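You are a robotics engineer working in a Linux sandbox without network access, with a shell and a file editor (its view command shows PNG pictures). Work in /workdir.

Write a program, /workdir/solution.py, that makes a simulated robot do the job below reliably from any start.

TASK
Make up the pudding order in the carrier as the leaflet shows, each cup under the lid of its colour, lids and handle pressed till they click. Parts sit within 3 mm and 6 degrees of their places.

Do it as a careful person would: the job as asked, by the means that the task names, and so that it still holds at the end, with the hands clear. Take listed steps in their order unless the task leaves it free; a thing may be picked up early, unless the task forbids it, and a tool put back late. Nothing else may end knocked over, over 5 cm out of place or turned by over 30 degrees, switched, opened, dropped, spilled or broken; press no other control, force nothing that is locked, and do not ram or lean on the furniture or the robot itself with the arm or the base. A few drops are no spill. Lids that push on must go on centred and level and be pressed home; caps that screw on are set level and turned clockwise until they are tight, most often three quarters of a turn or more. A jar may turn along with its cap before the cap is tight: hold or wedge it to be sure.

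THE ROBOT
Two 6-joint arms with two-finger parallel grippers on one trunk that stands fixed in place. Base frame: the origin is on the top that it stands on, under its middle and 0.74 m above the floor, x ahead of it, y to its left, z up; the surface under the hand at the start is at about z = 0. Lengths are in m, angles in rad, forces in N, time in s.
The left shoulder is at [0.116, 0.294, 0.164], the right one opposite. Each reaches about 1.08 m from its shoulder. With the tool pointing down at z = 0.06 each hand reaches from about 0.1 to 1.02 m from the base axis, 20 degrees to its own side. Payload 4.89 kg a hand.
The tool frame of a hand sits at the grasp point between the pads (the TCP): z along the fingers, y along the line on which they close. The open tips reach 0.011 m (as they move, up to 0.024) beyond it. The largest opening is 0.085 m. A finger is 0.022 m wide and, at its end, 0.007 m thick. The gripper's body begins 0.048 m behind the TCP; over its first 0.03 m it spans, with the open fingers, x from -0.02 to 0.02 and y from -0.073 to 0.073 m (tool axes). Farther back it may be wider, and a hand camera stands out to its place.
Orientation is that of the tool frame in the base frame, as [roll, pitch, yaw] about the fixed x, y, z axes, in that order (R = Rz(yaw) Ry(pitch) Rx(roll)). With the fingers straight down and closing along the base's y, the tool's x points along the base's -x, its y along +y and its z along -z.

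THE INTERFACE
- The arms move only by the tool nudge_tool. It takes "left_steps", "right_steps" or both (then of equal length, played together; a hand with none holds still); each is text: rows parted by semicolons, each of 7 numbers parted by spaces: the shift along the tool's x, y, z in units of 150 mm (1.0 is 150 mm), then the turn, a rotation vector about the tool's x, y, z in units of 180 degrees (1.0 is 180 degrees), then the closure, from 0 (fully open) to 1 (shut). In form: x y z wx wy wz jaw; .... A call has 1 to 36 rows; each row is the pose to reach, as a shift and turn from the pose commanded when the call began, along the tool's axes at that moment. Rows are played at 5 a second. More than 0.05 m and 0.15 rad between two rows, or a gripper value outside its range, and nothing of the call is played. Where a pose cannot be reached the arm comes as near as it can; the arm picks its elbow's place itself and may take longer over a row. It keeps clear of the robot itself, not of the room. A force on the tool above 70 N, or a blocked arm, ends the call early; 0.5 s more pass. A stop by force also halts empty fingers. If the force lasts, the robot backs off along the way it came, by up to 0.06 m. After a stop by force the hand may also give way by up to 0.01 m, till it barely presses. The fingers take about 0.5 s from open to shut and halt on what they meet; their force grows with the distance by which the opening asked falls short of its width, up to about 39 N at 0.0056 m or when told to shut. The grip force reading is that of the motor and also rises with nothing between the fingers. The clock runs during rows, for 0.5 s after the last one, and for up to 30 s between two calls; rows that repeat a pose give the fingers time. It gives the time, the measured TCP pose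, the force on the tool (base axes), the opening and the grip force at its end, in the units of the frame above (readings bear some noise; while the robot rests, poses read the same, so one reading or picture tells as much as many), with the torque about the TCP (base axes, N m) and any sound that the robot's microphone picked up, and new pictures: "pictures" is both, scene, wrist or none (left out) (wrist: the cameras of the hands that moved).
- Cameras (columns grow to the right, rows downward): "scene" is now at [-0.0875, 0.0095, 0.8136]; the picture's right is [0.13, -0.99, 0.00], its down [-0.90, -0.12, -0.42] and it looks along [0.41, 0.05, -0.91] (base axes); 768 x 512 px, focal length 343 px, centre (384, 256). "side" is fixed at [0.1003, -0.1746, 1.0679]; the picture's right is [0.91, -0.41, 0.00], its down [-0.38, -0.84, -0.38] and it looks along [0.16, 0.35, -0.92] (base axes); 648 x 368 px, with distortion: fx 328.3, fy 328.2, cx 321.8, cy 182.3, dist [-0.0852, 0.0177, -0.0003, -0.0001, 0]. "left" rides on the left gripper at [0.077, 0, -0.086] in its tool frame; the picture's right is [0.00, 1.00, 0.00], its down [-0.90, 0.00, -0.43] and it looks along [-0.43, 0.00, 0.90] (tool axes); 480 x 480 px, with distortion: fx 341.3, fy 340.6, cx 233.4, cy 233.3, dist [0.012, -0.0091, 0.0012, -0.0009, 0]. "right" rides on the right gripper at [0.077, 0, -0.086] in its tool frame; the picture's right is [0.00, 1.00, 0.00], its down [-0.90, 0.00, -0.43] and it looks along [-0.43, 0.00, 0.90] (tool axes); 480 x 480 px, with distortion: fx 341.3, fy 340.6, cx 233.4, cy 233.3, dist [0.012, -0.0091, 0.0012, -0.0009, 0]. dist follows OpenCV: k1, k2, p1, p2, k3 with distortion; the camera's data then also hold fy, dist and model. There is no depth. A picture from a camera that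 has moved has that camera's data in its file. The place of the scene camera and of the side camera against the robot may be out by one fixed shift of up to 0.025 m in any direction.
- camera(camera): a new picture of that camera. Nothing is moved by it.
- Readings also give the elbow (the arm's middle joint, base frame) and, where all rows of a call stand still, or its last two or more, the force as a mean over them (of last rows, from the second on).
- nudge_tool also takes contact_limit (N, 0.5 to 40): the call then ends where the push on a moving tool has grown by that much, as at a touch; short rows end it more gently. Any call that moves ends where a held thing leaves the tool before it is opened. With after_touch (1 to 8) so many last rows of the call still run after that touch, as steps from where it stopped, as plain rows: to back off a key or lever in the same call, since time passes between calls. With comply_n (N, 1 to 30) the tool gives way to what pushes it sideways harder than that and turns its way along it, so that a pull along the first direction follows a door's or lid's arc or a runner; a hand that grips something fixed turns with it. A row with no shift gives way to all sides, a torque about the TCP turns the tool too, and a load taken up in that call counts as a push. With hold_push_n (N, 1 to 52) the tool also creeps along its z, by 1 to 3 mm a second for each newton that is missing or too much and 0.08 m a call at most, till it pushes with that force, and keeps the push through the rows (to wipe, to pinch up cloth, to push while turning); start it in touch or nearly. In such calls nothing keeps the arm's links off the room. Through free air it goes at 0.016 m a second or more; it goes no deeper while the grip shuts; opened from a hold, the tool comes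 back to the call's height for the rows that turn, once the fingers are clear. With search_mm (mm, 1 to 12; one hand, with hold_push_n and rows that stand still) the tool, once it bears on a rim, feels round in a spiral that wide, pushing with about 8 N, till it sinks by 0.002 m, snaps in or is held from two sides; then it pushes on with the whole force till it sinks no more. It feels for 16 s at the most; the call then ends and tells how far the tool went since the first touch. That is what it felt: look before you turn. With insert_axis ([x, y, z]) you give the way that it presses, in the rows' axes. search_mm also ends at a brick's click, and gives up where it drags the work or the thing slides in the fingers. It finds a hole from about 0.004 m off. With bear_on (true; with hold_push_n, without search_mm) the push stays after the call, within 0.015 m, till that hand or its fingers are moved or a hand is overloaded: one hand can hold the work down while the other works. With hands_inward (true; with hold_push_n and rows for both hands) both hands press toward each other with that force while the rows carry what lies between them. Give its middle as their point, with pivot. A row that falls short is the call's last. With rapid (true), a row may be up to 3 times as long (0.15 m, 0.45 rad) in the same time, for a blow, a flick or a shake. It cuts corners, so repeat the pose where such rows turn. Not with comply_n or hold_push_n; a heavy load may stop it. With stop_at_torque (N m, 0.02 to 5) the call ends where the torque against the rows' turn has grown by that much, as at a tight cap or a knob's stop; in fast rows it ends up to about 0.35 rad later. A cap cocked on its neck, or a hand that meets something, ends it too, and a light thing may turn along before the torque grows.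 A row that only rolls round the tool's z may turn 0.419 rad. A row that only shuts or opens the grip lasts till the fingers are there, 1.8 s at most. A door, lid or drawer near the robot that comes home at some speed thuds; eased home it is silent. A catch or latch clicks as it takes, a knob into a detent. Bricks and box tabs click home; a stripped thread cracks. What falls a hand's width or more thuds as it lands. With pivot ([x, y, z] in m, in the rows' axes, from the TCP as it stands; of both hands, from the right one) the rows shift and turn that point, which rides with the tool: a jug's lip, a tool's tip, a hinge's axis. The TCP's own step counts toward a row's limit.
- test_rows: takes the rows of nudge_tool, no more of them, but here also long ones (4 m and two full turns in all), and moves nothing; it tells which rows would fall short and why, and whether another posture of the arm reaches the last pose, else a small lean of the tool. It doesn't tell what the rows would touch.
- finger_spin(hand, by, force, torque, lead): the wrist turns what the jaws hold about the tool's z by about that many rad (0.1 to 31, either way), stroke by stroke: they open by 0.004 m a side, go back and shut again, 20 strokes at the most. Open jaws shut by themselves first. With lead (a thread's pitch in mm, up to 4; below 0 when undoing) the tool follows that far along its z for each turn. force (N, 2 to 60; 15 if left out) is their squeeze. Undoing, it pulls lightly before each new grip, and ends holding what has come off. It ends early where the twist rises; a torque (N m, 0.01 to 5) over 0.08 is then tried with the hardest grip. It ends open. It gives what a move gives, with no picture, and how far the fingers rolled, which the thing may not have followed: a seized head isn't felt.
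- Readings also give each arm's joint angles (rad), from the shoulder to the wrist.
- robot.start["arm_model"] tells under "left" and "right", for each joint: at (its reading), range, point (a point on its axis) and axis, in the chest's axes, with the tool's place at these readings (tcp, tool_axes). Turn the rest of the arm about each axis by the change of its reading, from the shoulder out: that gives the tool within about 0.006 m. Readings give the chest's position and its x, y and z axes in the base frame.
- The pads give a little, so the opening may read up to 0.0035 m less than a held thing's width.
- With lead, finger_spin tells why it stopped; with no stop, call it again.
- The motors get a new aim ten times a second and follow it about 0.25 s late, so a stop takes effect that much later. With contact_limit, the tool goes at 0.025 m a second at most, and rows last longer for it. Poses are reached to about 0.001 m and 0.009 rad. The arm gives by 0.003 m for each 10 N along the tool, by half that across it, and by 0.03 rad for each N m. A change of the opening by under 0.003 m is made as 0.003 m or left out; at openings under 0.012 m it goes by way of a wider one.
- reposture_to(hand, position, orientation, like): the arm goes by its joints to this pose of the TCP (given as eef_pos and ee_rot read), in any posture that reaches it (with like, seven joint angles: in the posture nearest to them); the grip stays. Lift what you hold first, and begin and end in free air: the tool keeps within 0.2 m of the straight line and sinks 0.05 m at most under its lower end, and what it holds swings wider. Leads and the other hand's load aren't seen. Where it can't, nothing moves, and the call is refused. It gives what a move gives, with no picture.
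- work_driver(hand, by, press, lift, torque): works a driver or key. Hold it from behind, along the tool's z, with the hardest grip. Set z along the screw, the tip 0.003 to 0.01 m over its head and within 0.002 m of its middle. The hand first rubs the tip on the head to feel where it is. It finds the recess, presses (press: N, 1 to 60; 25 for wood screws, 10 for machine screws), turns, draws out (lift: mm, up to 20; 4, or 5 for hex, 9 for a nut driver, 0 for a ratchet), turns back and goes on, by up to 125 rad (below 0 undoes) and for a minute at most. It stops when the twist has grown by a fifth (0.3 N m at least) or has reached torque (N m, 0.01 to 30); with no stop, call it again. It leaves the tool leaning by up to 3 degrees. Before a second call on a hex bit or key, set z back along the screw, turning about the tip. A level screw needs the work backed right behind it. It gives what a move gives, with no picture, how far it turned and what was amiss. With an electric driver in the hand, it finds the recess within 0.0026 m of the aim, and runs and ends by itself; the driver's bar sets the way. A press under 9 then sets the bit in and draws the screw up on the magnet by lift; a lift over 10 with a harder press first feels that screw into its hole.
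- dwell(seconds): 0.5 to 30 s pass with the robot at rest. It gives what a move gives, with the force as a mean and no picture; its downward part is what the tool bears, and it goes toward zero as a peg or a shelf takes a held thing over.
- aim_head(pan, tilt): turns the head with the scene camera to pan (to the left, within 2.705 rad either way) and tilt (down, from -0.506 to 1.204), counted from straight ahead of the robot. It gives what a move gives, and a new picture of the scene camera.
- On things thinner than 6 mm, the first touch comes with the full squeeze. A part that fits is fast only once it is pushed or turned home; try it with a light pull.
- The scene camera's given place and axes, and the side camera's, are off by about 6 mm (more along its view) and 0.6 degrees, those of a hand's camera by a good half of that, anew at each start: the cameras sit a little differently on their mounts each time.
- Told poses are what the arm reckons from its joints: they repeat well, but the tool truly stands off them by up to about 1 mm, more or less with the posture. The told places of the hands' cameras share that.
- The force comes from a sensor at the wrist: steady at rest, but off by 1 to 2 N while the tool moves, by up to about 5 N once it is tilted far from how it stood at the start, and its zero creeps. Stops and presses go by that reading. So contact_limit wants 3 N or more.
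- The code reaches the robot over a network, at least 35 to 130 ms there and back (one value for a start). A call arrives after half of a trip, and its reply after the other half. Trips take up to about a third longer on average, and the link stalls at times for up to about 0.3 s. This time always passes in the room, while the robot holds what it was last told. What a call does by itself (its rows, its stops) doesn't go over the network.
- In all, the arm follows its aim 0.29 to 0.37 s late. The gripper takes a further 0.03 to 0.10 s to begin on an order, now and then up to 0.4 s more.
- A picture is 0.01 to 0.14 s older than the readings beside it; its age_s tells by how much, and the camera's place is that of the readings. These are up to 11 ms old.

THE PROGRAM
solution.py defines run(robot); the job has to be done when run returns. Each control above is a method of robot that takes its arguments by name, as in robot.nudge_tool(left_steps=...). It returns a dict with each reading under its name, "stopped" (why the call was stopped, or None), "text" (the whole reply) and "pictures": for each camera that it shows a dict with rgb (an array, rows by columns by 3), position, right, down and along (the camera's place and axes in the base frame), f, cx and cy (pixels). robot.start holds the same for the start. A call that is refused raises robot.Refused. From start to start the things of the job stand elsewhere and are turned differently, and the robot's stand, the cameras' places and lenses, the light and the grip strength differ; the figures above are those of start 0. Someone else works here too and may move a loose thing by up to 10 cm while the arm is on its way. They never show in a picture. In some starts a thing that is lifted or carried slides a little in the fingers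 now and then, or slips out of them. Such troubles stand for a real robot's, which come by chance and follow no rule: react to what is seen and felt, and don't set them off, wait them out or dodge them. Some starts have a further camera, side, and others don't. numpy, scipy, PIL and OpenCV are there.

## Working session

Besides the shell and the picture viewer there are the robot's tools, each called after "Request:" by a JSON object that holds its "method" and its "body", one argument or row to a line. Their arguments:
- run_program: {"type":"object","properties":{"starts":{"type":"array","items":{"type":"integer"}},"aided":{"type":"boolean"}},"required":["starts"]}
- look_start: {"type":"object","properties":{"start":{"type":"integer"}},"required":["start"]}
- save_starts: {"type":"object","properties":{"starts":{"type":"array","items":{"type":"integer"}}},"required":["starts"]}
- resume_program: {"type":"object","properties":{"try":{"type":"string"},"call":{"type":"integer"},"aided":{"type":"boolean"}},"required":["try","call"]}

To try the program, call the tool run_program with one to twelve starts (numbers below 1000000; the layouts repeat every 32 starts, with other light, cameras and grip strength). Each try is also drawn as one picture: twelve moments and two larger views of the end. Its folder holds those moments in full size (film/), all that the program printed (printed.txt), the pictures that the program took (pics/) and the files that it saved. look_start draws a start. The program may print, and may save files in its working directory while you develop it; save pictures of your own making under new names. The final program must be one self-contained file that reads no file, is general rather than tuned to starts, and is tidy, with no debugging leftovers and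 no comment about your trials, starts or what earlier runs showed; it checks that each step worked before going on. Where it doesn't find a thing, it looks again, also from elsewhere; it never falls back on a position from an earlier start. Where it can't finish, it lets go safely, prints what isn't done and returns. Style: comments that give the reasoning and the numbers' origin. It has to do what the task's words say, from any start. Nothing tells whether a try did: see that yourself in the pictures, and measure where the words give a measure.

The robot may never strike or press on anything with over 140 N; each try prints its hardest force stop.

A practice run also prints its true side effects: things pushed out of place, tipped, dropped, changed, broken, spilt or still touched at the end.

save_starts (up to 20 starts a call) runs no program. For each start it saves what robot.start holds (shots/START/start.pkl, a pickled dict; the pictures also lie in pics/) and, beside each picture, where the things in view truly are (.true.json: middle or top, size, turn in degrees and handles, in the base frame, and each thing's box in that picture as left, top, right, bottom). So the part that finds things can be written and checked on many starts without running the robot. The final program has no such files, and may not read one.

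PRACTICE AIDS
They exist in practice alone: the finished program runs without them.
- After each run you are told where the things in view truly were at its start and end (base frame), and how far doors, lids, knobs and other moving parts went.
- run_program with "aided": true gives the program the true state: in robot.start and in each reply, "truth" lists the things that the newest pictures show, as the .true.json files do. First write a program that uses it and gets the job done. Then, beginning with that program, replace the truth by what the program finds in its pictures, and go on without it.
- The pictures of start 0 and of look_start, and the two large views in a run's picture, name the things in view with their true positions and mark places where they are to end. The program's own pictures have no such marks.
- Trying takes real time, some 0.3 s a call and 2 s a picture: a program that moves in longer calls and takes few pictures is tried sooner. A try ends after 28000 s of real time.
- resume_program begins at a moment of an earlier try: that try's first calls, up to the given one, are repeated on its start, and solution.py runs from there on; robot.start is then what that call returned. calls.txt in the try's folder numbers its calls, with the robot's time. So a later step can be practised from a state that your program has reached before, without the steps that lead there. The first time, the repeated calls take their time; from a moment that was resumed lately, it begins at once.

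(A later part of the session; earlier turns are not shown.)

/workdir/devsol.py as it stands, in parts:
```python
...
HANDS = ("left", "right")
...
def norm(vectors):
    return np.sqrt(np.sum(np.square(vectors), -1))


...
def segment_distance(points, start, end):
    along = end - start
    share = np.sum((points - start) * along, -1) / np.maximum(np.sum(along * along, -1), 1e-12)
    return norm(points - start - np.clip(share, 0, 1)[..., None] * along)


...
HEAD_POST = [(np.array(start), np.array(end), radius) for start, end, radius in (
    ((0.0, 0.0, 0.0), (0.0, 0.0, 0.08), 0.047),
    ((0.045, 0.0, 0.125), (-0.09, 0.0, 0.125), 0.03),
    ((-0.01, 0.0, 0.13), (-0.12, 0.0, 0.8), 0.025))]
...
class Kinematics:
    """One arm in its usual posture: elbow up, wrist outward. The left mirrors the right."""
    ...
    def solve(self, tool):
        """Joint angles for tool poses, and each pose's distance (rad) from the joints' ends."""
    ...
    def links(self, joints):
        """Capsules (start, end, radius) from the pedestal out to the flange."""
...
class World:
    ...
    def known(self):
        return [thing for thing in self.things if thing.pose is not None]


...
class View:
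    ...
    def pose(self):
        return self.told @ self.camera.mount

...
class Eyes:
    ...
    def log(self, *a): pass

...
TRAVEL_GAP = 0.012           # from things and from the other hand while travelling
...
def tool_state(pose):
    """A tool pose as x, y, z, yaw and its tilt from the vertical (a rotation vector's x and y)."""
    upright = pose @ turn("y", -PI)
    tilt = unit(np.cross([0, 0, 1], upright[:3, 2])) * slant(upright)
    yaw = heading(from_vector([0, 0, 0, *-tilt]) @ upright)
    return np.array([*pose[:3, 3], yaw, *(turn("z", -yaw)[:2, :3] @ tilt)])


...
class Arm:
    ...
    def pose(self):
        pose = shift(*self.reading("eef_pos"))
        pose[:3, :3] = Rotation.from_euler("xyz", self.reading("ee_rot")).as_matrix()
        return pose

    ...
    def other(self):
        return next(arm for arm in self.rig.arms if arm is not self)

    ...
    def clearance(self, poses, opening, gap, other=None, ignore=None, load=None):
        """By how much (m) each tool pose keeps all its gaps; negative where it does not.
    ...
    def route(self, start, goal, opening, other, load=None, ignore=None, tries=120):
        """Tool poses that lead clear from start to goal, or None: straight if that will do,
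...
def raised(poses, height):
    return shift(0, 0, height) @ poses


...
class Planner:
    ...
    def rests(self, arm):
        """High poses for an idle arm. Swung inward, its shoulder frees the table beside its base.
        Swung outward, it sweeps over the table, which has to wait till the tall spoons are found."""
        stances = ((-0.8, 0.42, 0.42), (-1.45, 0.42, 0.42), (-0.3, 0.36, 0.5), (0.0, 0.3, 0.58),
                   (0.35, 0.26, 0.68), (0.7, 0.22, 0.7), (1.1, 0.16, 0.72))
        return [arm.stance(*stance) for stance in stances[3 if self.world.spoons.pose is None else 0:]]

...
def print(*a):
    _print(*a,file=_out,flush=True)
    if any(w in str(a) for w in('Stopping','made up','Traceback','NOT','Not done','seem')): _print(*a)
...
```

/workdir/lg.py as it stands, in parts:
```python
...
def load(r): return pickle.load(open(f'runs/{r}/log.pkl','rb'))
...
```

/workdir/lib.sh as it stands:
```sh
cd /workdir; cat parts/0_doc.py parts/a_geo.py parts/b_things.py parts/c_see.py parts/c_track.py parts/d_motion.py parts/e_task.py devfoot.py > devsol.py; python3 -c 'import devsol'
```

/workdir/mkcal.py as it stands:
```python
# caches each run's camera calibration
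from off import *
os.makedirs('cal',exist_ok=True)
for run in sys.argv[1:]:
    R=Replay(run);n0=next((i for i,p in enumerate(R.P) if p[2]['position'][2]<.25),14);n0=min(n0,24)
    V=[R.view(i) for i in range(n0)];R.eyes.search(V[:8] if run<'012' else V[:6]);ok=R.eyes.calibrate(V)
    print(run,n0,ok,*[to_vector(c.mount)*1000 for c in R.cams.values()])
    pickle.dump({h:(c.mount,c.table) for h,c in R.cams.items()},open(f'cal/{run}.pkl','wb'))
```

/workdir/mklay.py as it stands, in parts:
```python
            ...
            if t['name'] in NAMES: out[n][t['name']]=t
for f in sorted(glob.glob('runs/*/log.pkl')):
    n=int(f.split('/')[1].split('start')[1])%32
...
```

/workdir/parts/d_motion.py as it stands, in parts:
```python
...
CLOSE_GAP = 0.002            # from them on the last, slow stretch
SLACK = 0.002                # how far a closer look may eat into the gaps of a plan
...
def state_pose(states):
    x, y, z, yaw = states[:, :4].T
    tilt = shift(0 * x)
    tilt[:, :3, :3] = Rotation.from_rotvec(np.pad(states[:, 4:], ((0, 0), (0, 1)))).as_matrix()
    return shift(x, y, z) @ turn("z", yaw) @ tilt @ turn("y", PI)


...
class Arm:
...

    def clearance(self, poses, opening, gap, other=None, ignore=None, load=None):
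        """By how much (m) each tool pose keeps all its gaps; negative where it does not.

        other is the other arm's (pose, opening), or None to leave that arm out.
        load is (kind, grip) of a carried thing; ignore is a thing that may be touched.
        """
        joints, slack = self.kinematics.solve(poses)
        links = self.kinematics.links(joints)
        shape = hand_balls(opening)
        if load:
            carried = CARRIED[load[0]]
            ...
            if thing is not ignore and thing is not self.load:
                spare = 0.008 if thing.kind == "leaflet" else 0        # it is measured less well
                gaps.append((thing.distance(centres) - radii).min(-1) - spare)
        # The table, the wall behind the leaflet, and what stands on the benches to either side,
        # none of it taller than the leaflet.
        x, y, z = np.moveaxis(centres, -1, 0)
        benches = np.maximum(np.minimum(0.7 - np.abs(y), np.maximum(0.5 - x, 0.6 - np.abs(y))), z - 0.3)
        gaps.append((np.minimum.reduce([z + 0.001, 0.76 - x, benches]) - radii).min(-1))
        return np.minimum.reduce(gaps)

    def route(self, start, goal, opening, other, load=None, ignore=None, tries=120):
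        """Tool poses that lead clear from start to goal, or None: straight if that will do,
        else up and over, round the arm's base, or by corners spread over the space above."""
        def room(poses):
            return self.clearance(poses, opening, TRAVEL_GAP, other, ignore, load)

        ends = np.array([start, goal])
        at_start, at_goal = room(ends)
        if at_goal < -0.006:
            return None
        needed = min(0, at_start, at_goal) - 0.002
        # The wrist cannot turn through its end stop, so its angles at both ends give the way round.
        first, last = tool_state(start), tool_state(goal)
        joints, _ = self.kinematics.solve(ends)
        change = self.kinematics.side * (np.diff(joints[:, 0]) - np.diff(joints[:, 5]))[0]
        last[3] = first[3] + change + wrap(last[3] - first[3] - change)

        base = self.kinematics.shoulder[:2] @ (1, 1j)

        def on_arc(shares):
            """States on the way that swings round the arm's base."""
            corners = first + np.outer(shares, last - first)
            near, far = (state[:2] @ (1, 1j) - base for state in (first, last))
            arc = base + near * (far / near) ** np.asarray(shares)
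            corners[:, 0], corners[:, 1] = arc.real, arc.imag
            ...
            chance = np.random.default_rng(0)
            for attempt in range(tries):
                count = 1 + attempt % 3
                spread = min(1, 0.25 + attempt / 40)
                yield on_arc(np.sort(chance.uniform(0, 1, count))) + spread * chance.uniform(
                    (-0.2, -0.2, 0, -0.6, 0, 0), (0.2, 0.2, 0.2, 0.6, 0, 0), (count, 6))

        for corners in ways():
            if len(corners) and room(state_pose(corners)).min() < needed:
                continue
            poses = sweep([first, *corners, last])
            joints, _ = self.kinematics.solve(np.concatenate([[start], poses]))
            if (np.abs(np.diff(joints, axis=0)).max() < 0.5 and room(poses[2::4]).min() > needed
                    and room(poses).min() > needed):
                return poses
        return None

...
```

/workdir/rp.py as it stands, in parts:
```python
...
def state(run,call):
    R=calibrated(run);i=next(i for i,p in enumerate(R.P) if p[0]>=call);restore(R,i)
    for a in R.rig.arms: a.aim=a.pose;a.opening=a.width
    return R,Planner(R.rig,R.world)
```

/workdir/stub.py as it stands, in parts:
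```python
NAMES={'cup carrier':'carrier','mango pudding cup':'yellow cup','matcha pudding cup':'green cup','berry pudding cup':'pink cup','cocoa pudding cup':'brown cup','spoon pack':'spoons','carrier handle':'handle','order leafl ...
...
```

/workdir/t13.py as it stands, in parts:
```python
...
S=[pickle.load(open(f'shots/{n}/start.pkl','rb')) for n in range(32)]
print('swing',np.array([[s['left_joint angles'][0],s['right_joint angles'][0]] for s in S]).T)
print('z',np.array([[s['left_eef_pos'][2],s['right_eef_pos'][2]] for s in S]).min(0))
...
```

View /workdir/runs/015_start137/film.png

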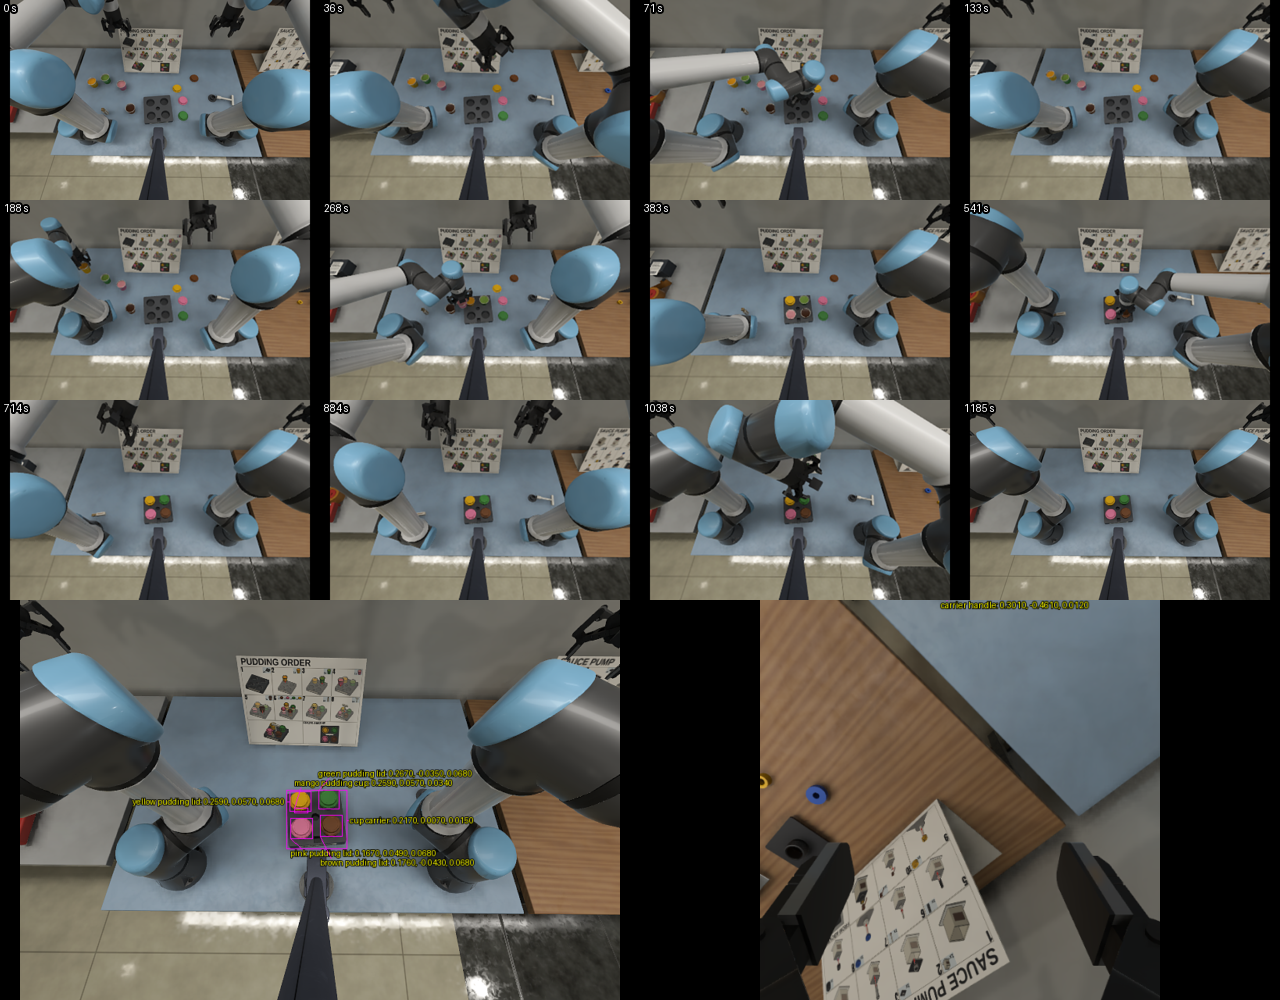

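```bash
cd /workdir && cat > tr.py <<'E'
from lg import *
L=load(sys.argv[1]);nm=sys.argv[2];last=None
for e in L:
    for t in e.get('truth',[]):
        if NAMES.get(t['name'])==nm:
            k=(tuple(np.round(t['centre'],3)),round(t['tilt']/5))
            b=e.get('belief',{}).get(nm,[None])[0]
            if k!=last: print(e['call'][0],e['call'][1],e.get('time'),t['centre'],t['yaw'],t['tilt'],None if b is None else b[:3,3])
            last=k
E
python3 tr.py 015_start137 spoons; cat > jl.py <<'E'
from lg import *
L=load(sys.argv[1])
for e in L[int(sys.argv[2]):int(sys.argv[3])+1]:
    if 'left_eef_pos' in e:
        print(e['call'][0],e['call'][1][:3],round(e['time']),*[(h[0],np.array(e[h+'_eef_pos']).round(3).tolist(),np.delete(e[h+'_joint angles'],2)[:2].round(2).tolist()) for h in HANDS],e.get('heard') or '')
E
grep -n "" runs/015_start137/calls.txt | sed -n 1,3p
```

```text
0 start 0.0 [0.187, 0.342, 0.044] -87.0 0 None
201 nudge_tool 408.3 [0.178, 0.395, 0.01] 116.0 90 None
1:1 2.9 s nudge_tool
2:2 3.1 s camera
3:3 6.2 s nudge_tool
```

```bash
cd /workdir && python3 - <<'E'
from lg import *
L=load('015_start137')
for e in L[150:215]:
    t=[t for t in e.get('truth',[]) if NAMES.get(t['name'])=='spoons']
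    b=e.get('belief',{}).get('spoons',[None])[0]
    if 'left_eef_pos' in e:
        print(e['call'][0],round(e['time']),*[(h[0],np.array(e[h+'_eef_pos']).round(2).tolist(),np.delete(e[h+'_joint angles'],2)[:2].round(2).tolist()) for h in HANDS],e.get('heard') or '',[x['centre'] for x in t])
    else: print(e['call'][0],'pic',e['call'][2]['camera'],[x['centre'] for x in t],None if b is None else b[:3,3])
E
```

```text
150 306 ('l', [0.36, 0.29, 0.58], [-0.0, -0.25]) ('r', [0.21, 0.18, 0.09], [1.11, 0.43])  [[0.187, 0.342, 0.044]]
151 309 ('l', [0.36, 0.29, 0.58], [-0.0, -0.25]) ('r', [0.21, 0.18, 0.06], [1.11, 0.48])  [[0.187, 0.342, 0.044]]
152 311 ('l', [0.36, 0.29, 0.58], [-0.0, -0.25]) ('r', [0.21, 0.18, 0.06], [1.11, 0.47])  [[0.187, 0.342, 0.044]]
153 313 ('l', [0.36, 0.29, 0.58], [-0.0, -0.25]) ('r', [0.21, 0.18, 0.15], [1.11, 0.36])  [[0.187, 0.342, 0.044]]
154 314 ('l', [0.36, 0.29, 0.58], [-0.0, -0.25]) ('r', [0.21, 0.18, 0.15], [1.11, 0.36])  [[0.187, 0.342, 0.044]]
155 320 ('l', [0.36, 0.29, 0.58], [-0.0, -0.25]) ('r', [0.18, -0.04, 0.15], [0.93, -0.17])  [[0.187, 0.342, 0.044]]
156 pic right [[0.187, 0.342, 0.044]] [ 0.185  0.343 -0.   ]
157 322 ('l', [0.36, 0.29, 0.58], [-0.0, -0.25]) ('r', [0.18, -0.04, 0.11], [0.94, -0.09])  [[0.187, 0.342, 0.044]]
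158 323 ('l', [0.36, 0.29, 0.58], [-0.0, -0.25]) ('r', [0.18, -0.04, 0.11], [0.93, -0.1])  [[0.187, 0.342, 0.044]]
159 pic right [[0.187, 0.342, 0.044]] [ 0.185  0.343 -0.   ]
160 324 ('l', [0.36, 0.29, 0.58], [-0.0, -0.25]) ('r', [0.18, -0.04, 0.11], [0.93, -0.1])  [[0.187, 0.342, 0.044]]
161 329 ('l', [0.36, 0.29, 0.58], [-0.0, -0.25]) ('r', [0.18, -0.04, 0.06], [0.93, -0.0])  [[0.187, 0.342, 0.044]]
162 330 ('l', [0.36, 0.29, 0.58], [-0.0, -0.25]) ('r', [0.18, -0.04, 0.06], [0.93, -0.0])  [[0.187, 0.342, 0.044]]
163 331 ('l', [0.36, 0.29, 0.58], [-0.0, -0.25]) ('r', [0.18, -0.04, 0.06], [0.93, -0.0])  [[0.187, 0.342, 0.044]]
164 333 ('l', [0.36, 0.29, 0.58], [-0.0, -0.25]) ('r', [0.18, -0.04, 0.06], [0.93, -0.0])  [[0.187, 0.342, 0.044]]
165 334 ('l', [0.36, 0.29, 0.58], [-0.0, -0.25]) ('r', [0.18, -0.04, 0.15], [0.93, -0.18])  [[0.187, 0.342, 0.044]]
166 pic right [[0.187, 0.342, 0.044]] [ 0.185  0.343 -0.   ]
167 341 ('l', [0.36, 0.29, 0.58], [-0.0, -0.25]) ('r', [0.36, -0.12, 0.12], [0.46, -0.05])  [[0.187, 0.342, 0.044]]
168 343 ('l', [0.36, 0.29, 0.58], [-0.0, -0.25]) ('r', [0.38, -0.13, 0.12], [0.42, -0.01])  [[0.187, 0.342, 0.044]]
169 pic right [[0.187, 0.342, 0.044]] [ 0.185  0.343 -0.   ]
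170 344 ('l', [0.36, 0.29, 0.58], [-0.0, -0.25]) ('r', [0.38, -0.13, 0.06], [0.41, 0.1])  [[0.187, 0.342, 0.044]]
171 346 ('l', [0.36, 0.29, 0.58], [-0.0, -0.25]) ('r', [0.38, -0.13, 0.06], [0.42, 0.1])  [[0.187, 0.342, 0.044]]
172 pic right [[0.187, 0.342, 0.044]] [ 0.185  0.343 -0.   ]
173 347 ('l', [0.36, 0.29, 0.58], [-0.0, -0.25]) ('r', [0.38, -0.13, 0.06], [0.42, 0.1])  [[0.187, 0.342, 0.044]]
174 348 ('l', [0.36, 0.29, 0.58], [-0.0, -0.25]) ('r', [0.38, -0.13, 0.06], [0.41, 0.1])  [[0.187, 0.342, 0.044]]
175 352 ('l', [0.36, 0.29, 0.58], [-0.0, -0.25]) ('r', [0.38, -0.13, 0.03], [0.42, 0.18])  [[0.187, 0.342, 0.044]]
176 353 ('l', [0.36, 0.29, 0.58], [-0.0, -0.25]) ('r', [0.38, -0.13, 0.03], [0.42, 0.18])  [[0.187, 0.342, 0.044]]
177 356 ('l', [0.36, 0.29, 0.58], [-0.0, -0.25]) ('r', [0.38, -0.13, 0.12], [0.42, -0.01])  [[0.187, 0.342, 0.044]]
178 358 ('l', [0.36, 0.29, 0.58], [-0.0, -0.25]) ('r', [0.26, 0.06, 0.15], [0.91, 0.14])  [[0.187, 0.342, 0.044]]
179 pic right [[0.187, 0.342, 0.044]] [ 0.185  0.343 -0.   ]
180 360 ('l', [0.36, 0.29, 0.58], [-0.0, -0.25]) ('r', [0.26, 0.06, 0.1], [0.92, 0.2])  [[0.187, 0.342, 0.044]]
181 362 ('l', [0.36, 0.29, 0.58], [-0.0, -0.25]) ('r', [0.26, 0.06, 0.1], [0.91, 0.2])  [[0.187, 0.342, 0.044]]
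182 pic right [[0.187, 0.342, 0.044]] [ 0.185  0.343 -0.   ]
183 363 ('l', [0.36, 0.29, 0.58], [-0.0, -0.25]) ('r', [0.26, 0.06, 0.1], [0.92, 0.2])  [[0.187, 0.342, 0.044]]
184 364 ('l', [0.36, 0.29, 0.58], [-0.0, -0.25]) ('r', [0.26, 0.06, 0.1], [0.92, 0.2])  [[0.187, 0.342, 0.044]]
185 366 ('l', [0.36, 0.29, 0.58], [-0.0, -0.25]) ('r', [0.26, 0.06, 0.09], [0.92, 0.22])  [[0.187, 0.342, 0.044]]
186 367 ('l', [0.36, 0.29, 0.58], [-0.0, -0.25]) ('r', [0.26, 0.06, 0.09], [0.92, 0.22])  [[0.187, 0.342, 0.044]]
187 369 ('l', [0.36, 0.29, 0.58], [-0.0, -0.25]) ('r', [0.26, 0.06, 0.09], [0.92, 0.22])  [[0.187, 0.342, 0.044]]
188 370 ('l', [0.36, 0.29, 0.58], [-0.0, -0.25]) ('r', [0.26, 0.06, 0.09], [0.92, 0.22]) snap [[0.187, 0.342, 0.044]]
189 371 ('l', [0.36, 0.29, 0.58], [-0.0, -0.25]) ('r', [0.26, 0.06, 0.09], [0.92, 0.22])  [[0.187, 0.342, 0.044]]
190 373 ('l', [0.36, 0.29, 0.58], [-0.0, -0.25]) ('r', [0.26, 0.06, 0.09], [0.92, 0.22])  [[0.187, 0.342, 0.044]]
191 374 ('l', [0.36, 0.29, 0.58], [-0.0, -0.25]) ('r', [0.26, 0.06, 0.15], [0.92, 0.13])  [[0.187, 0.342, 0.044]]
192 376 ('l', [0.36, 0.29, 0.58], [-0.0, -0.25]) ('r', [0.26, 0.06, 0.15], [0.92, 0.13])  [[0.187, 0.342, 0.044]]
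193 pic right [[0.187, 0.342, 0.044]] [ 0.185  0.343 -0.   ]
194 383 ('l', [0.36, 0.29, 0.58], [-0.0, -0.25]) ('r', [0.45, -0.63, 0.42], [-0.79, -0.15])  [[0.187, 0.342, 0.044]]
195 389 ('l', [0.18, -0.16, 0.12], [1.14, 0.35]) ('r', [0.45, -0.63, 0.42], [-0.79, -0.15])  [[0.187, 0.342, 0.044]]
196 pic left [[0.187, 0.342, 0.044]] [ 0.185  0.343 -0.   ]
197 391 ('l', [0.18, -0.16, 0.12], [1.15, 0.35]) ('r', [0.45, -0.63, 0.42], [-0.79, -0.15])  [[0.187, 0.342, 0.044]]
198 392 ('l', [0.18, -0.16, 0.12], [1.15, 0.34]) ('r', [0.45, -0.63, 0.42], [-0.79, -0.15])  [[0.187, 0.342, 0.044]]
199 395 ('l', [0.18, -0.16, 0.12], [1.15, 0.34]) ('r', [0.44, -0.4, 0.5], [-0.3, -0.22])  [[0.187, 0.342, 0.044]]
200 403 ('l', [0.53, 0.51, 0.31], [-0.48, -0.08]) ('r', [0.44, -0.4, 0.5], [-0.3, -0.22])  [[0.187, 0.342, 0.044]]
201 408 ('l', [0.24, 0.82, 0.42], [-1.45, -0.16]) ('r', [0.44, -0.4, 0.5], [-0.3, -0.22])  [[0.178, 0.395, 0.01]]
202 411 ('l', [0.24, 0.82, 0.42], [-1.45, -0.16]) ('r', [0.45, -0.63, 0.42], [-0.8, -0.15])  [[0.178, 0.395, 0.01]]
203 420 ('l', [0.24, 0.82, 0.42], [-1.45, -0.16]) ('r', [0.37, -0.19, 0.45], [0.52, 0.08])  [[0.178, 0.395, 0.01]]
204 pic right [[0.178, 0.395, 0.01]] [ 0.185  0.343 -0.   ]
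205 424 ('l', [0.24, 0.82, 0.42], [-1.45, -0.16]) ('r', [0.36, -0.19, 0.45], [0.06, -0.06])  [[0.178, 0.395, 0.01]]
206 pic right [[0.178, 0.395, 0.01]] [ 0.185  0.343 -0.   ]
207 426 ('l', [0.24, 0.82, 0.42], [-1.45, -0.16]) ('r', [0.38, -0.18, 0.42], [0.3, 0.19])  [[0.178, 0.395, 0.01]]
208 pic right [[0.178, 0.395, 0.01]] [ 0.185  0.343 -0.   ]
209 436 ('l', [0.24, 0.82, 0.42], [-1.45, -0.16]) ('r', [0.18, -0.16, 0.12], [0.65, -0.5])  [[0.178, 0.395, 0.01]]
210 pic right [[0.178, 0.395, 0.01]] [ 0.19   0.336 -0.   ]
211 438 ('l', [0.24, 0.82, 0.42], [-1.45, -0.16]) ('r', [0.18, -0.16, 0.06], [0.66, -0.34])  [[0.178, 0.395, 0.01]]
212 pic right [[0.178, 0.395, 0.01]] [ 0.19   0.336 -0.   ]
213 440 ('l', [0.24, 0.82, 0.42], [-1.45, -0.16]) ('r', [0.18, -0.16, 0.06], [0.65, -0.34])  [[0.178, 0.395, 0.01]]
214 441 ('l', [0.24, 0.82, 0.42], [-1.45, -0.16]) ('r', [0.18, -0.16, 0.06], [0.66, -0.34])  [[0.178, 0.395, 0.01]]
```

```bash
cd /workdir && cat > root.py <<'E'
from lg import *
import glob,os,cv2
img=np.full((700,900,3),255,np.uint8);hits=[]
px=lambda i,f:(int(300+i*2000),int(350-f*2000))
for k in range(-3,7): cv2.line(img,px(k*.05,-.2),px(k*.05,.2),(230,230,230));cv2.line(img,px(-.2,k*.05),px(.3,k*.05),(230,230,230))
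for r in sorted(glob.glob('runs/*/log.pkl')):
    r=r.split('/')[1]
    try: L=load(r)
    except Exception: continue
    prev=None
    for e in L:
        if 'left_eef_pos' not in e: continue
        t=[t for t in e.get('truth',[]) if NAMES.get(t['name'])=='spoons']
        if not t: continue
        t=t[0]
        if prev and prev[1]['tilt']<1 and abs(prev[1]['centre'][2]-.044)<.001:
            c=np.array(prev[1]['centre'][:2])-(.116,.294)
            if norm(c)<.25:
                a,b=prev[0]['left_joint angles'],e['left_joint angles'];s=np.linspace(a[0],b[0],20)
                I=-np.sin(s)*c[0]-np.cos(s)*c[1];F=np.cos(s)*c[0]-np.sin(s)*c[1]
                moved=norm(np.subtract(t['centre'],prev[1]['centre']))>.003 and min(norm(np.subtract(e[h+'_eef_pos'],prev[1]['centre'])) for h in HANDS)>.2
                pts=np.int32([px(i,f) for i,f in zip(I,F)])
                if moved: hits.append(pts);print(r,e['call'][0],prev[1]['centre'],t['centre'],t['tilt'],'swing',a[0],b[0],'lift',a[1],b[1],'r %.3f'%norm(c),'I,F',I[[0,-1]],F[[0,-1]])
                else: cv2.polylines(img,[pts],False,(0,150,0))
        prev=e,t
for p in hits: cv2.polylines(img,[p],False,(0,0,255),2)
cv2.circle(img,px(0,0),120,(0,0,0));cv2.circle(img,px(.138,0),5,(0,0,0),-1);cv2.rectangle(img,px(.04,-.06),px(.2,.06),(0,0,0))
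cv2.imwrite('v/m.png',img)
E
python3 root.py
```

```text
015_start137 201 [0.187, 0.342, 0.044] [0.178, 0.395, 0.01] 90 swing -0.478 -1.449 lift -0.084 -0.157 r 0.086 I,F [-0.01   0.065] [0.085 0.056]
```

View /workdir/v/m.png

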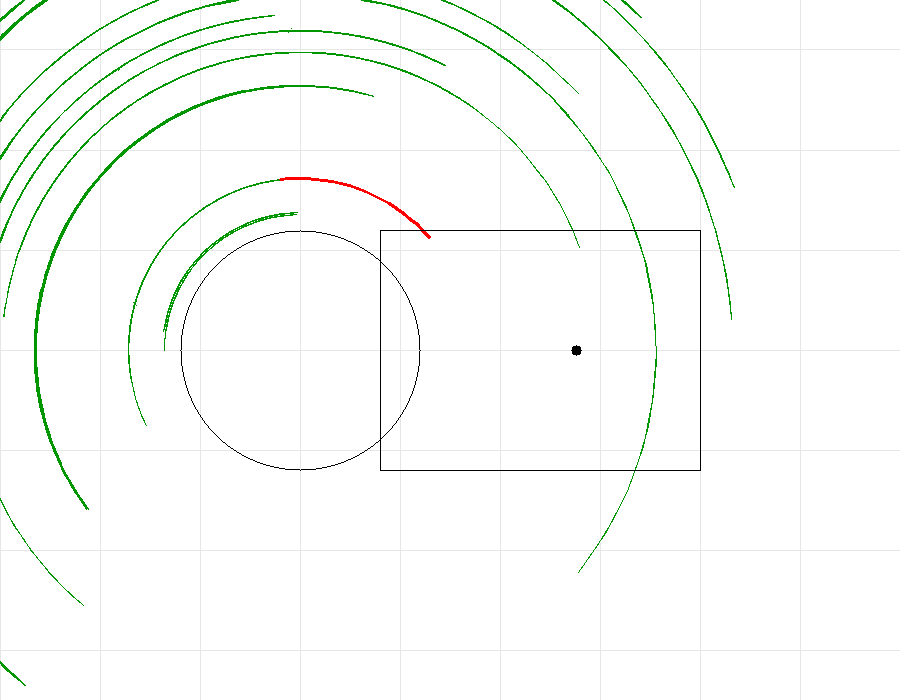

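```bash
cd /workdir && sed -i "s/-(.116,.294)/-Kinematics(L[0],'left').shoulder[:2]/" root.py && python3 root.py && python3 - <<'E'
from lg import *
L=load('015_start137');k=Kinematics(L[0],'left');print(k.shoulder)
for i in (195,199,200,201): print(L[i]['left_joint angles'],L[i]['call'])
E
sed -n 199,202p runs/015_start137/calls.txt
```

```text
199 395.2 s nudge_tool
200 403.2 s nudge_tool
201 408.3 s nudge_tool
202 411.4 s nudge_toolTraceback (most recent call last):
  File "/workdir/root.py", line 17, in <module>
    c=np.array(prev[1]['centre'][:2])-Kinematics(L[0],'left').shoulder[:2]
                                      ~~~~~~~~~~^^^^^^^^^^^^^
  File "<string>", line 142, in __init__
KeyError: 'arm_model'
```

View /workdir/v/m.png

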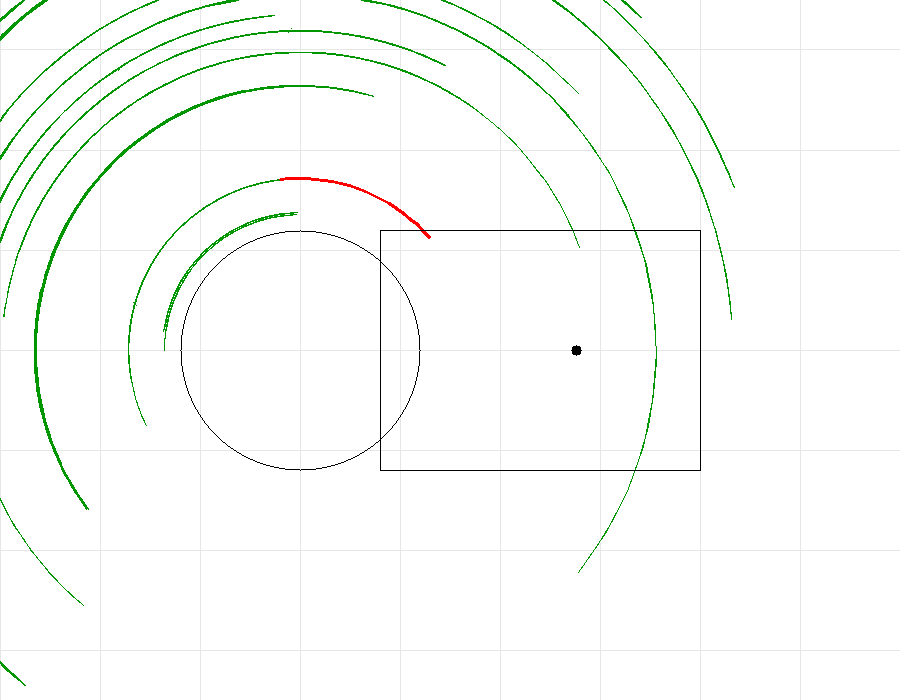

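```bash
cd /workdir && sed -i "s/    prev=None/    prev=None\n    if 'arm_model' not in L[0]: continue/" root.py && python3 root.py; python3 - <<'E'
from lg import *
L=load('015_start137');k=Kinematics(L[0],'left');print(k.shoulder)
for i in (195,199,200,201): print(L[i]['left_joint angles'],L[i]['call'])
E
```

```text
015_start137 201 [0.187, 0.342, 0.044] [0.178, 0.395, 0.01] 90 swing -0.478 -1.449 lift -0.084 -0.157 r 0.149 I,F [0.128 0.136] [ 0.077 -0.062]
[0.06  0.42  0.164]
[1.145, 0.346, 0.0, 1.775, 2.117, 1.573, -0.023] (195, 'nudge_tool', {})
[1.147, 0.342, 0.0, 1.777, 2.122, 1.569, -0.021] (199, 'nudge_tool', {})
[-0.478, -0.084, 0.0, 1.749, 1.665, 1.569, -0.014] (200, 'nudge_tool', {})
[-1.449, -0.157, 0.0, 1.525, 1.379, 1.569, -0.003] (201, 'nudge_tool', {})
```

View /workdir/v/m.png

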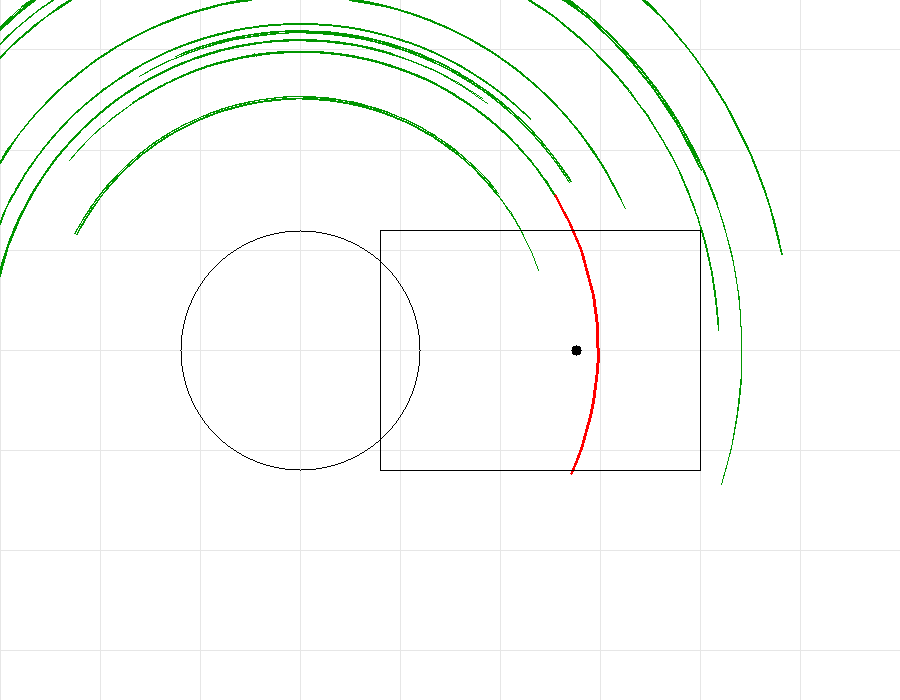

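```bash
cd /workdir && cat rp.py; python3 mkcal.py 015_start137 015_start142 015_start135 015_start129 2>&1 | tail -4; python3 - <<'E'
from rp import *
job=state('015_start137',199)
a=job.rig.arms[0]
print(a.aim[:3,3],a.width)
for t in job.world.known(): print(t.name,t.pose[:3,3])
print(a.clearance(a.aim[None],a.width,TRAVEL_GAP,a.other.as_obstacle), a.clearance(a.aim[None],a.width,TRAVEL_GAP))
for r in job.plan.rests(a): 
    p=a.route(a.aim,r,a.width,a.other.as_obstacle)
    print(a.clearance(r[None],a.width,TRAVEL_GAP),None if p is None else a.clearance(p,a.width,TRAVEL_GAP).round(3))
E
```

```text
# replay planning state at a picture call
from off import *
exec(open('parts/e_task.py').read())
def state(run,call):
    R=calibrated(run);i=next(i for i,p in enumerate(R.P) if p[0]>=call);restore(R,i)
    for a in R.rig.arms: a.aim=a.pose;a.opening=a.width
    return R,Planner(R.rig,R.world)
015_start137 20 True [ 2.27  1.14  1.69 -3.7  -2.14  0.63] [-0.12 -0.65  3.63 -7.18 -2.02  0.48]
015_start142 14 True [-0.43  1.27  0.06  2.88  2.31  0.86] [ 0.18 -0.82  4.91 -4.45 -0.15 -3.25]
015_start135 14 True [-0.48 -1.48 -4.39  1.31 -2.07 -6.13] [-1.03  0.24 -2.87  1.8   4.16 -1.71]
015_start129 14 True [ 1.69  3.09  3.33  4.28  0.8  -1.39] [-2.17 -0.39 -1.5   3.72  5.52 -0.45]Traceback (most recent call last):
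  File "<stdin>", line 3, in <module>
AttributeError: 'tuple' object has no attribute 'rig'
```

```bash
cd /workdir && python3 - <<'E'
from rp import *
np.set_printoptions(precision=3,suppress=True,linewidth=220)
R,P=state('015_start137',196)
L=load('015_start137');R.rig.reply=L[199]
for a in R.rig.arms:a.aim=a.pose
a=R.rig.arms[0]
print(a.aim[:3,3],a.width)
print(a.clearance(a.aim[None],a.width,TRAVEL_GAP,a.other.as_obstacle), a.clearance(a.aim[None],a.width,TRAVEL_GAP))
for r in P.rests(a)[:3]: 
    p=a.route(a.aim,r,a.width,a.other.as_obstacle)
    print(a.clearance(r[None],a.width,TRAVEL_GAP),None if p is None else (a.clearance(p,a.width,TRAVEL_GAP).round(3),a.kinematics.solve(p)[0][:,0].round(1)))
print([ (t.name,t.pose[:3,3]) for t in R.world.known()])
E
```

```text
[ 0.176 -0.163  0.119] 0.0704
[-0.016] [0.066]
[-0.011] None
[0.002] (array([ 0.068,  0.074,  0.075,  0.075,  0.075,  0.075,  0.071,  0.07 ,  0.074,  0.075,  0.075,  0.075,  0.075,  0.075,  0.075,  0.075,  0.075,  0.075,  0.075,  0.075,  0.068,  0.065,  0.066,  0.07 ,  0.075,  0.073,
        0.067,  0.06 ,  0.053,  0.047,  0.04 ,  0.033,  0.027,  0.021,  0.015,  0.01 ,  0.003, -0.009, -0.008, -0.006, -0.003, -0.007, -0.01 , -0.013, -0.014, -0.014, -0.014, -0.013, -0.012, -0.009, -0.006, -0.002,
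        0.001,  0.002,  0.002,  0.002,  0.002]), array([ 1.1,  1.1,  1.1,  1.1,  1.1,  1.1,  1. ,  1. ,  0.9,  0.9,  0.8,  0.8,  0.7,  0.7,  0.6,  0.5,  0.5,  0.4,  0.4,  0.3,  0.3,  0.3,  0.3,  0.2,  0.2,  0.1,  0.1,  0. , -0.1, -0.1, -0.2, -0.2, -0.3, -0.4, -0.4,
       -0.5, -0.5, -0.6, -0.6, -0.6, -0.7, -0.7, -0.8, -0.9, -0.9, -1. , -1.1, -1.1, -1.2, -1.3, -1.3, -1.4, -1.4, -1.5, -1.5, -1.4, -1.4]))
[0.028] (array([0.064, 0.061, 0.065, 0.073, 0.075, 0.075, 0.075, 0.075, 0.075, 0.075, 0.075, 0.075, 0.075, 0.075, 0.075, 0.075, 0.075, 0.075, 0.075, 0.067, 0.06 , 0.052, 0.046, 0.039, 0.033, 0.029, 0.028]), array([ 1.1,  1.1,  1.1,  1. ,  1. ,  1. ,  0.9,  0.9,  0.8,  0.7,  0.7,  0.6,  0.6,  0.5,  0.4,  0.4,  0.3,  0.2,  0.1,  0.1, -0. , -0.1, -0.1, -0.2, -0.2, -0.3, -0.3]))
[('leaflet', array([0.62 , 0.062, 0.   ])), ('carrier', array([0.216, 0.006, 0.   ])), ('yellow cup', array([0.258, 0.056, 0.004])), ('green cup', array([ 0.266, -0.035,  0.004])), ('pink cup', array([0.166, 0.048, 0.004])), ('brown cup', array([ 0.176, -0.044,  0.004])), ('yellow lid', array([0.258, 0.056, 0.06 ])), ('green lid', array([ 0.176, -0.163, -0.   ])), ('pink lid', array([ 0.287, -0.168, -0.   ])), ('brown lid', array([ 0.476, -0.267, -0.   ])), ('spoons', array([ 0.185,  0.343, -0.   ])), ('handle', array([ 0.311, -0.403,  0.013])), ('holder', array([ 0.309, -0.378, -0.   ]))]
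```

```bash
cd /workdir && python3 - <<'E'
def sub(f,a,b):
    s=open(f).read(); assert s.count(a)==1,(f,a,s.count(a)); open(f,'w').write(s.replace(a,b))
f='parts/d_motion.py'
sub(f,'''    def clearance(self, poses, opening, gap, other=None, ignore=None, load=None):
        """By how much (m) each tool pose keeps all its gaps; negative where it does not.
''','''    def gaps(self, poses, opening, gap, other=None, ignore=None, load=None):
        """For each obstacle, by how much (m) each tool pose keeps its gap; negative where it does not.
''')
sub(f,'''        return np.minimum.reduce(gaps)

''','''        return np.array(gaps)

    def clearance(self, *situation, **more):
        return self.gaps(*situation, **more).min(0)

''')
sub(f,'''        def room(poses):
            return self.clearance(poses, opening, TRAVEL_GAP, other, ignore, load)

        ends = np.array([start, goal])
        at_start, at_goal = room(ends)
        if at_goal < -0.006:
            return None
        needed = min(0, at_start, at_goal) - 0.002
''','''        ends = np.array([start, goal])
        at_ends = self.gaps(ends, opening, TRAVEL_GAP, other, ignore, load)
        if at_ends[:, 1].min() < -TRAVEL_GAP / 2:
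            return None
        # What is too near at either end may stay as near on the way.
        needed = at_ends.min(1, keepdims=True, initial=0) - SLACK

        def clear(poses):
            return np.all(self.gaps(poses, opening, TRAVEL_GAP, other, ignore, load) > needed)

''')
sub(f,"if len(corners) and room(state_pose(corners)).min() < needed:","if len(corners) and not clear(state_pose(corners)):")
sub(f,'''            if (np.abs(np.diff(joints, axis=0)).max() < 0.5 and room(poses[2::4]).min() > needed
                    and room(poses).min() > needed):
''','''            if np.abs(np.diff(joints, axis=0)).max() < 0.5 and clear(poses[2::4]) and clear(poses):
''')
E
cat > gaps.py <<'E'
from rp import *
np.set_printoptions(precision=4,suppress=True,linewidth=220)
def names(R,a,other,ignore=None):
    return ['joint','own5','own0','own1','own2','own3','post0','post1','post2','pole']+(['o%d'%i for i in range(9)]+['ohand'])*bool(other)+[t.name for t in R.world.known() if t is not ignore and t is not a.load]+['room']
def show(R,a,pose,opening,gap,other,ignore=None):
    g=a.gaps(pose[None],opening,gap,other,ignore)[:,0];n=names(R,a,other,ignore);print([(n[i],round(g[i]*1000,1)) for i in np.argsort(g)[:4]])
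def at(run,pic,call):
    R,P=state(run,pic);R.rig.reply=load(run)[call]
    for a in R.rig.arms:a.aim=a.pose
    return R,P
E
python3 - <<'E'
from gaps import *
R,P=at('015_start137',196,195);a=R.rig.arms[0];part=R.by['green lid']
show(R,a,a.aim,a.width,TRAVEL_GAP,a.other.as_obstacle,part)
for dz in (.03,.06,.09): show(R,a,raised(a.aim,-dz),a.width,CLOSE_GAP,a.other.as_obstacle,part)
R,P=at('015_start137',196,199);a=R.rig.arms[0];show(R,a,a.aim,a.width,TRAVEL_GAP,a.other.as_obstacle,part)
E
python3 jl.py 015_start137 305 322;  python3 jl.py 015_start142 300 312
```

```text
[('o2', np.float64(7.5)), ('o3', np.float64(19.3)), ('brown cup', np.float64(63.4)), ('carrier', np.float64(72.5))]
[('o2', np.float64(-1.2)), ('o3', np.float64(21.3)), ('carrier', np.float64(59.9)), ('brown cup', np.float64(64.5))]
[('o2', np.float64(-2.9)), ('o3', np.float64(23.4)), ('room', np.float64(39.0)), ('carrier', np.float64(46.2))]
[('o2', np.float64(-0.0)), ('room', np.float64(9.0)), ('o3', np.float64(26.6)), ('pink lid', np.float64(33.3))]
[('o2', np.float64(-16.3)), ('o3', np.float64(9.8)), ('brown cup', np.float64(65.8)), ('room', np.float64(75.0))]
306 nud 610 ('l', [0.118, 0.269, 0.212], [1.21, -0.46]) ('r', [0.383, -0.18, 0.42], [0.3, 0.18]) 
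308 nud 614 ('l', [0.205, 0.369, 0.272], [-0.36, -0.97]) ('r', [0.384, -0.18, 0.42], [0.3, 0.18]) 
310 nud 634 ('l', [0.256, 0.205, 0.68], [0.35, -0.11]) ('r', [0.384, -0.18, 0.42], [0.3, 0.18]) 
311 nud 640 ('l', [0.256, 0.205, 0.68], [0.35, -0.11]) ('r', [0.188, 0.334, 0.111], [1.18, 0.62]) 
313 nud 642 ('l', [0.256, 0.205, 0.68], [0.35, -0.11]) ('r', [0.186, 0.349, 0.062], [1.18, 0.71]) 
314 nud 643 ('l', [0.256, 0.205, 0.68], [0.35, -0.11]) ('r', [0.186, 0.348, 0.063], [1.19, 0.71]) 
316 nud 644 ('l', [0.256, 0.205, 0.68], [0.35, -0.11]) ('r', [0.187, 0.348, 0.062], [1.18, 0.71]) 
317 nud 646 ('l', [0.256, 0.205, 0.68], [0.35, -0.11]) ('r', [0.185, 0.349, 0.062], [1.19, 0.71]) 
318 nud 648 ('l', [0.256, 0.205, 0.68], [0.35, -0.11]) ('r', [0.184, 0.354, 0.042], [1.19, 0.74]) 
319 nud 650 ('l', [0.256, 0.205, 0.68], [0.35, -0.11]) ('r', [0.187, 0.334, 0.111], [1.18, 0.62]) 
320 nud 651 ('l', [0.256, 0.205, 0.68], [0.35, -0.11]) ('r', [0.187, 0.334, 0.11], [1.18, 0.62]) 
321 nud 659 ('l', [0.256, 0.205, 0.68], [0.35, -0.11]) ('r', [0.444, -0.624, 0.413], [-0.8, -0.17]) 
322 nud 660 ('l', [0.256, 0.205, 0.68], [0.35, -0.11]) ('r', [0.449, -0.628, 0.42], [-0.8, -0.15]) 
301 nud 598 ('l', [0.36, 0.286, 0.58], [0.0, -0.25]) ('r', [0.143, -0.175, 0.7], [0.7, -0.1]) 
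302 nud 605 ('l', [0.175, -0.333, 0.109], [1.24, 0.7]) ('r', [0.143, -0.176, 0.7], [0.7, -0.1]) 
304 nud 607 ('l', [0.177, -0.332, 0.062], [1.23, 0.75]) ('r', [0.143, -0.175, 0.7], [0.7, -0.1]) 
305 nud 608 ('l', [0.177, -0.332, 0.062], [1.24, 0.75]) ('r', [0.143, -0.175, 0.7], [0.7, -0.1]) 
307 nud 610 ('l', [0.177, -0.334, 0.061], [1.23, 0.76]) ('r', [0.143, -0.175, 0.7], [0.7, -0.1]) 
308 nud 611 ('l', [0.177, -0.334, 0.061], [1.24, 0.75]) ('r', [0.143, -0.175, 0.7], [0.7, -0.1]) 
309 nud 614 ('l', [0.177, -0.334, 0.036], [1.23, 0.78]) ('r', [0.143, -0.175, 0.7], [0.7, -0.1]) 
310 nud 616 ('l', [0.177, -0.331, 0.107], [1.23, 0.7]) ('r', [0.143, -0.175, 0.7], [0.7, -0.1]) 
311 nud 617 ('l', [0.176, -0.331, 0.106], [1.24, 0.7]) ('r', [0.143, -0.175, 0.7], [0.7, -0.1]) 
312 nud 625 ('l', [0.448, 0.62, 0.419], [-0.78, -0.16]) ('r', [0.143, -0.175, 0.7], [0.7, -0.1]) 
```

```bash
cd /workdir && python3 - <<'E'
from gaps import *
for run,pic,call,h,nm in (('015_start137',315,318,1,'spoons'),('015_start137',393,396,1,'spoons'),('015_start142',306,309,0,'handle')):
    R,P=at(run,pic,call);a=R.rig.arms[h];part=R.by[nm];print(run,a.joints,a.other.joints,tool_state(a.pose))
    show(R,a,a.aim,a.width,CLOSE_GAP,a.other.as_obstacle,part)
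    show(R,a,raised(a.aim,-.004),a.width,CLOSE_GAP,a.other.as_obstacle,part)
    L=load(run);print([v for k,v in L[call].items() if 'reach' in k])
    l=a.kinematics.links(a.joints)
    for i in (3,4,5):
        pts=np.linspace(l[i][0],l[i][1],60)
        print(i,[round(1000*(segment_distance(pts,s,e).min()-r-l[i][2]),1) for s,e,r in HEAD_POST+a.other.kinematics.links(a.other.joints)[:4]])
E
grep -l "would meet" runs/*/notes.txt runs/*/printed.txt 2>/dev/null
```

```text
015_start137 [ 1.19   0.745  1.449  2.457  1.415 -0.525] [ 0.354 -0.108  0.651  0.546  1.573  0.003] [ 0.1844  0.3545  0.0425  1.7387  0.0004 -0.306 ]
[('o0', np.float64(2.3)), ('o2', np.float64(4.6)), ('room', np.float64(16.1)), ('o1', np.float64(16.6))]
[('o0', np.float64(2.2)), ('o2', np.float64(6.2)), ('room', np.float64(12.1)), ('o1', np.float64(16.6))]
["row 10 (row 10: the arm would meet the robot's body; short by 0.004 m and 0.0 rad)"]
3 [np.float64(238.5), np.float64(225.5), np.float64(70.4), np.float64(540.0), np.float64(488.0), np.float64(377.7), np.float64(307.2)]
4 [np.float64(304.5), np.float64(276.8), np.float64(54.2), np.float64(529.7), np.float64(477.4), np.float64(366.7), np.float64(294.8)]
5 [np.float64(256.2), np.float64(211.2), np.float64(190.7), np.float64(281.1), np.float64(256.7), np.float64(212.7), np.float64(220.8)]
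015_start137 [1.192 0.744 1.443 2.445 1.421 2.625] [ 0.349 -0.096  0.639  0.538  1.569  0.   ] [ 0.1845  0.354   0.0438 -1.4115 -0.0004  0.297 ]
[('o0', np.float64(2.2)), ('o2', np.float64(3.1)), ('o1', np.float64(5.8)), ('room', np.float64(17.5))]
[('o0', np.float64(2.0)), ('o2', np.float64(4.7)), ('o1', np.float64(5.8)), ('room', np.float64(13.5))]
["row 10 (row 10: the arm would meet the robot's body; short by 0.005 m and 0.0 rad)"]
3 [np.float64(238.8), np.float64(225.8), np.float64(70.2), np.float64(540.4), np.float64(488.5), np.float64(377.9), np.float64(305.3)]
4 [np.float64(304.8), np.float64(277.2), np.float64(54.0), np.float64(530.2), np.float64(477.9), np.float64(366.8), np.float64(293.0)]
5 [np.float64(257.3), np.float64(212.2), np.float64(190.1), np.float64(280.8), np.float64(255.5), np.float64(211.4), np.float64(218.3)]
015_start142 [ 1.234  0.784  1.295  2.11   1.552 -0.464] [ 0.696 -0.101  0.534  0.431  1.571  0.   ] [ 0.1772 -0.3339  0.0356 -1.6987 -0.0036 -0.037 ]
[('o0', np.float64(2.6)), ('o1', np.float64(8.5)), ('room', np.float64(10.5)), ('o2', np.float64(12.8))]
[('o0', np.float64(1.5)), ('room', np.float64(6.5)), ('o1', np.float64(8.5)), ('pole', np.float64(12.2))]
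["row 12 (row 12: the arm would meet the robot's body; short by 0.004 m and 0.0 rad)"]
3 [np.float64(233.9), np.float64(219.3), np.float64(54.9), np.float64(525.4), np.float64(474.1), np.float64(387.5), np.float64(331.1)]
4 [np.float64(290.3), np.float64(263.1), np.float64(38.9), np.float64(515.5), np.float64(464.0), np.float64(376.1), np.float64(318.7)]
5 [np.float64(266.4), np.float64(221.5), np.float64(175.8), np.float64(259.1), np.float64(222.4), np.float64(225.4), np.float64(238.9)]
runs/010_start15/notes.txt
runs/010_start9/notes.txt
runs/011_start52/notes.txt
runs/012_start67/notes.txt
runs/013_start84/notes.txt
runs/014_start105/notes.txt
runs/015_start137/notes.txt
runs/015_start142/notes.txt
runs/007_start23/printed.txt
```

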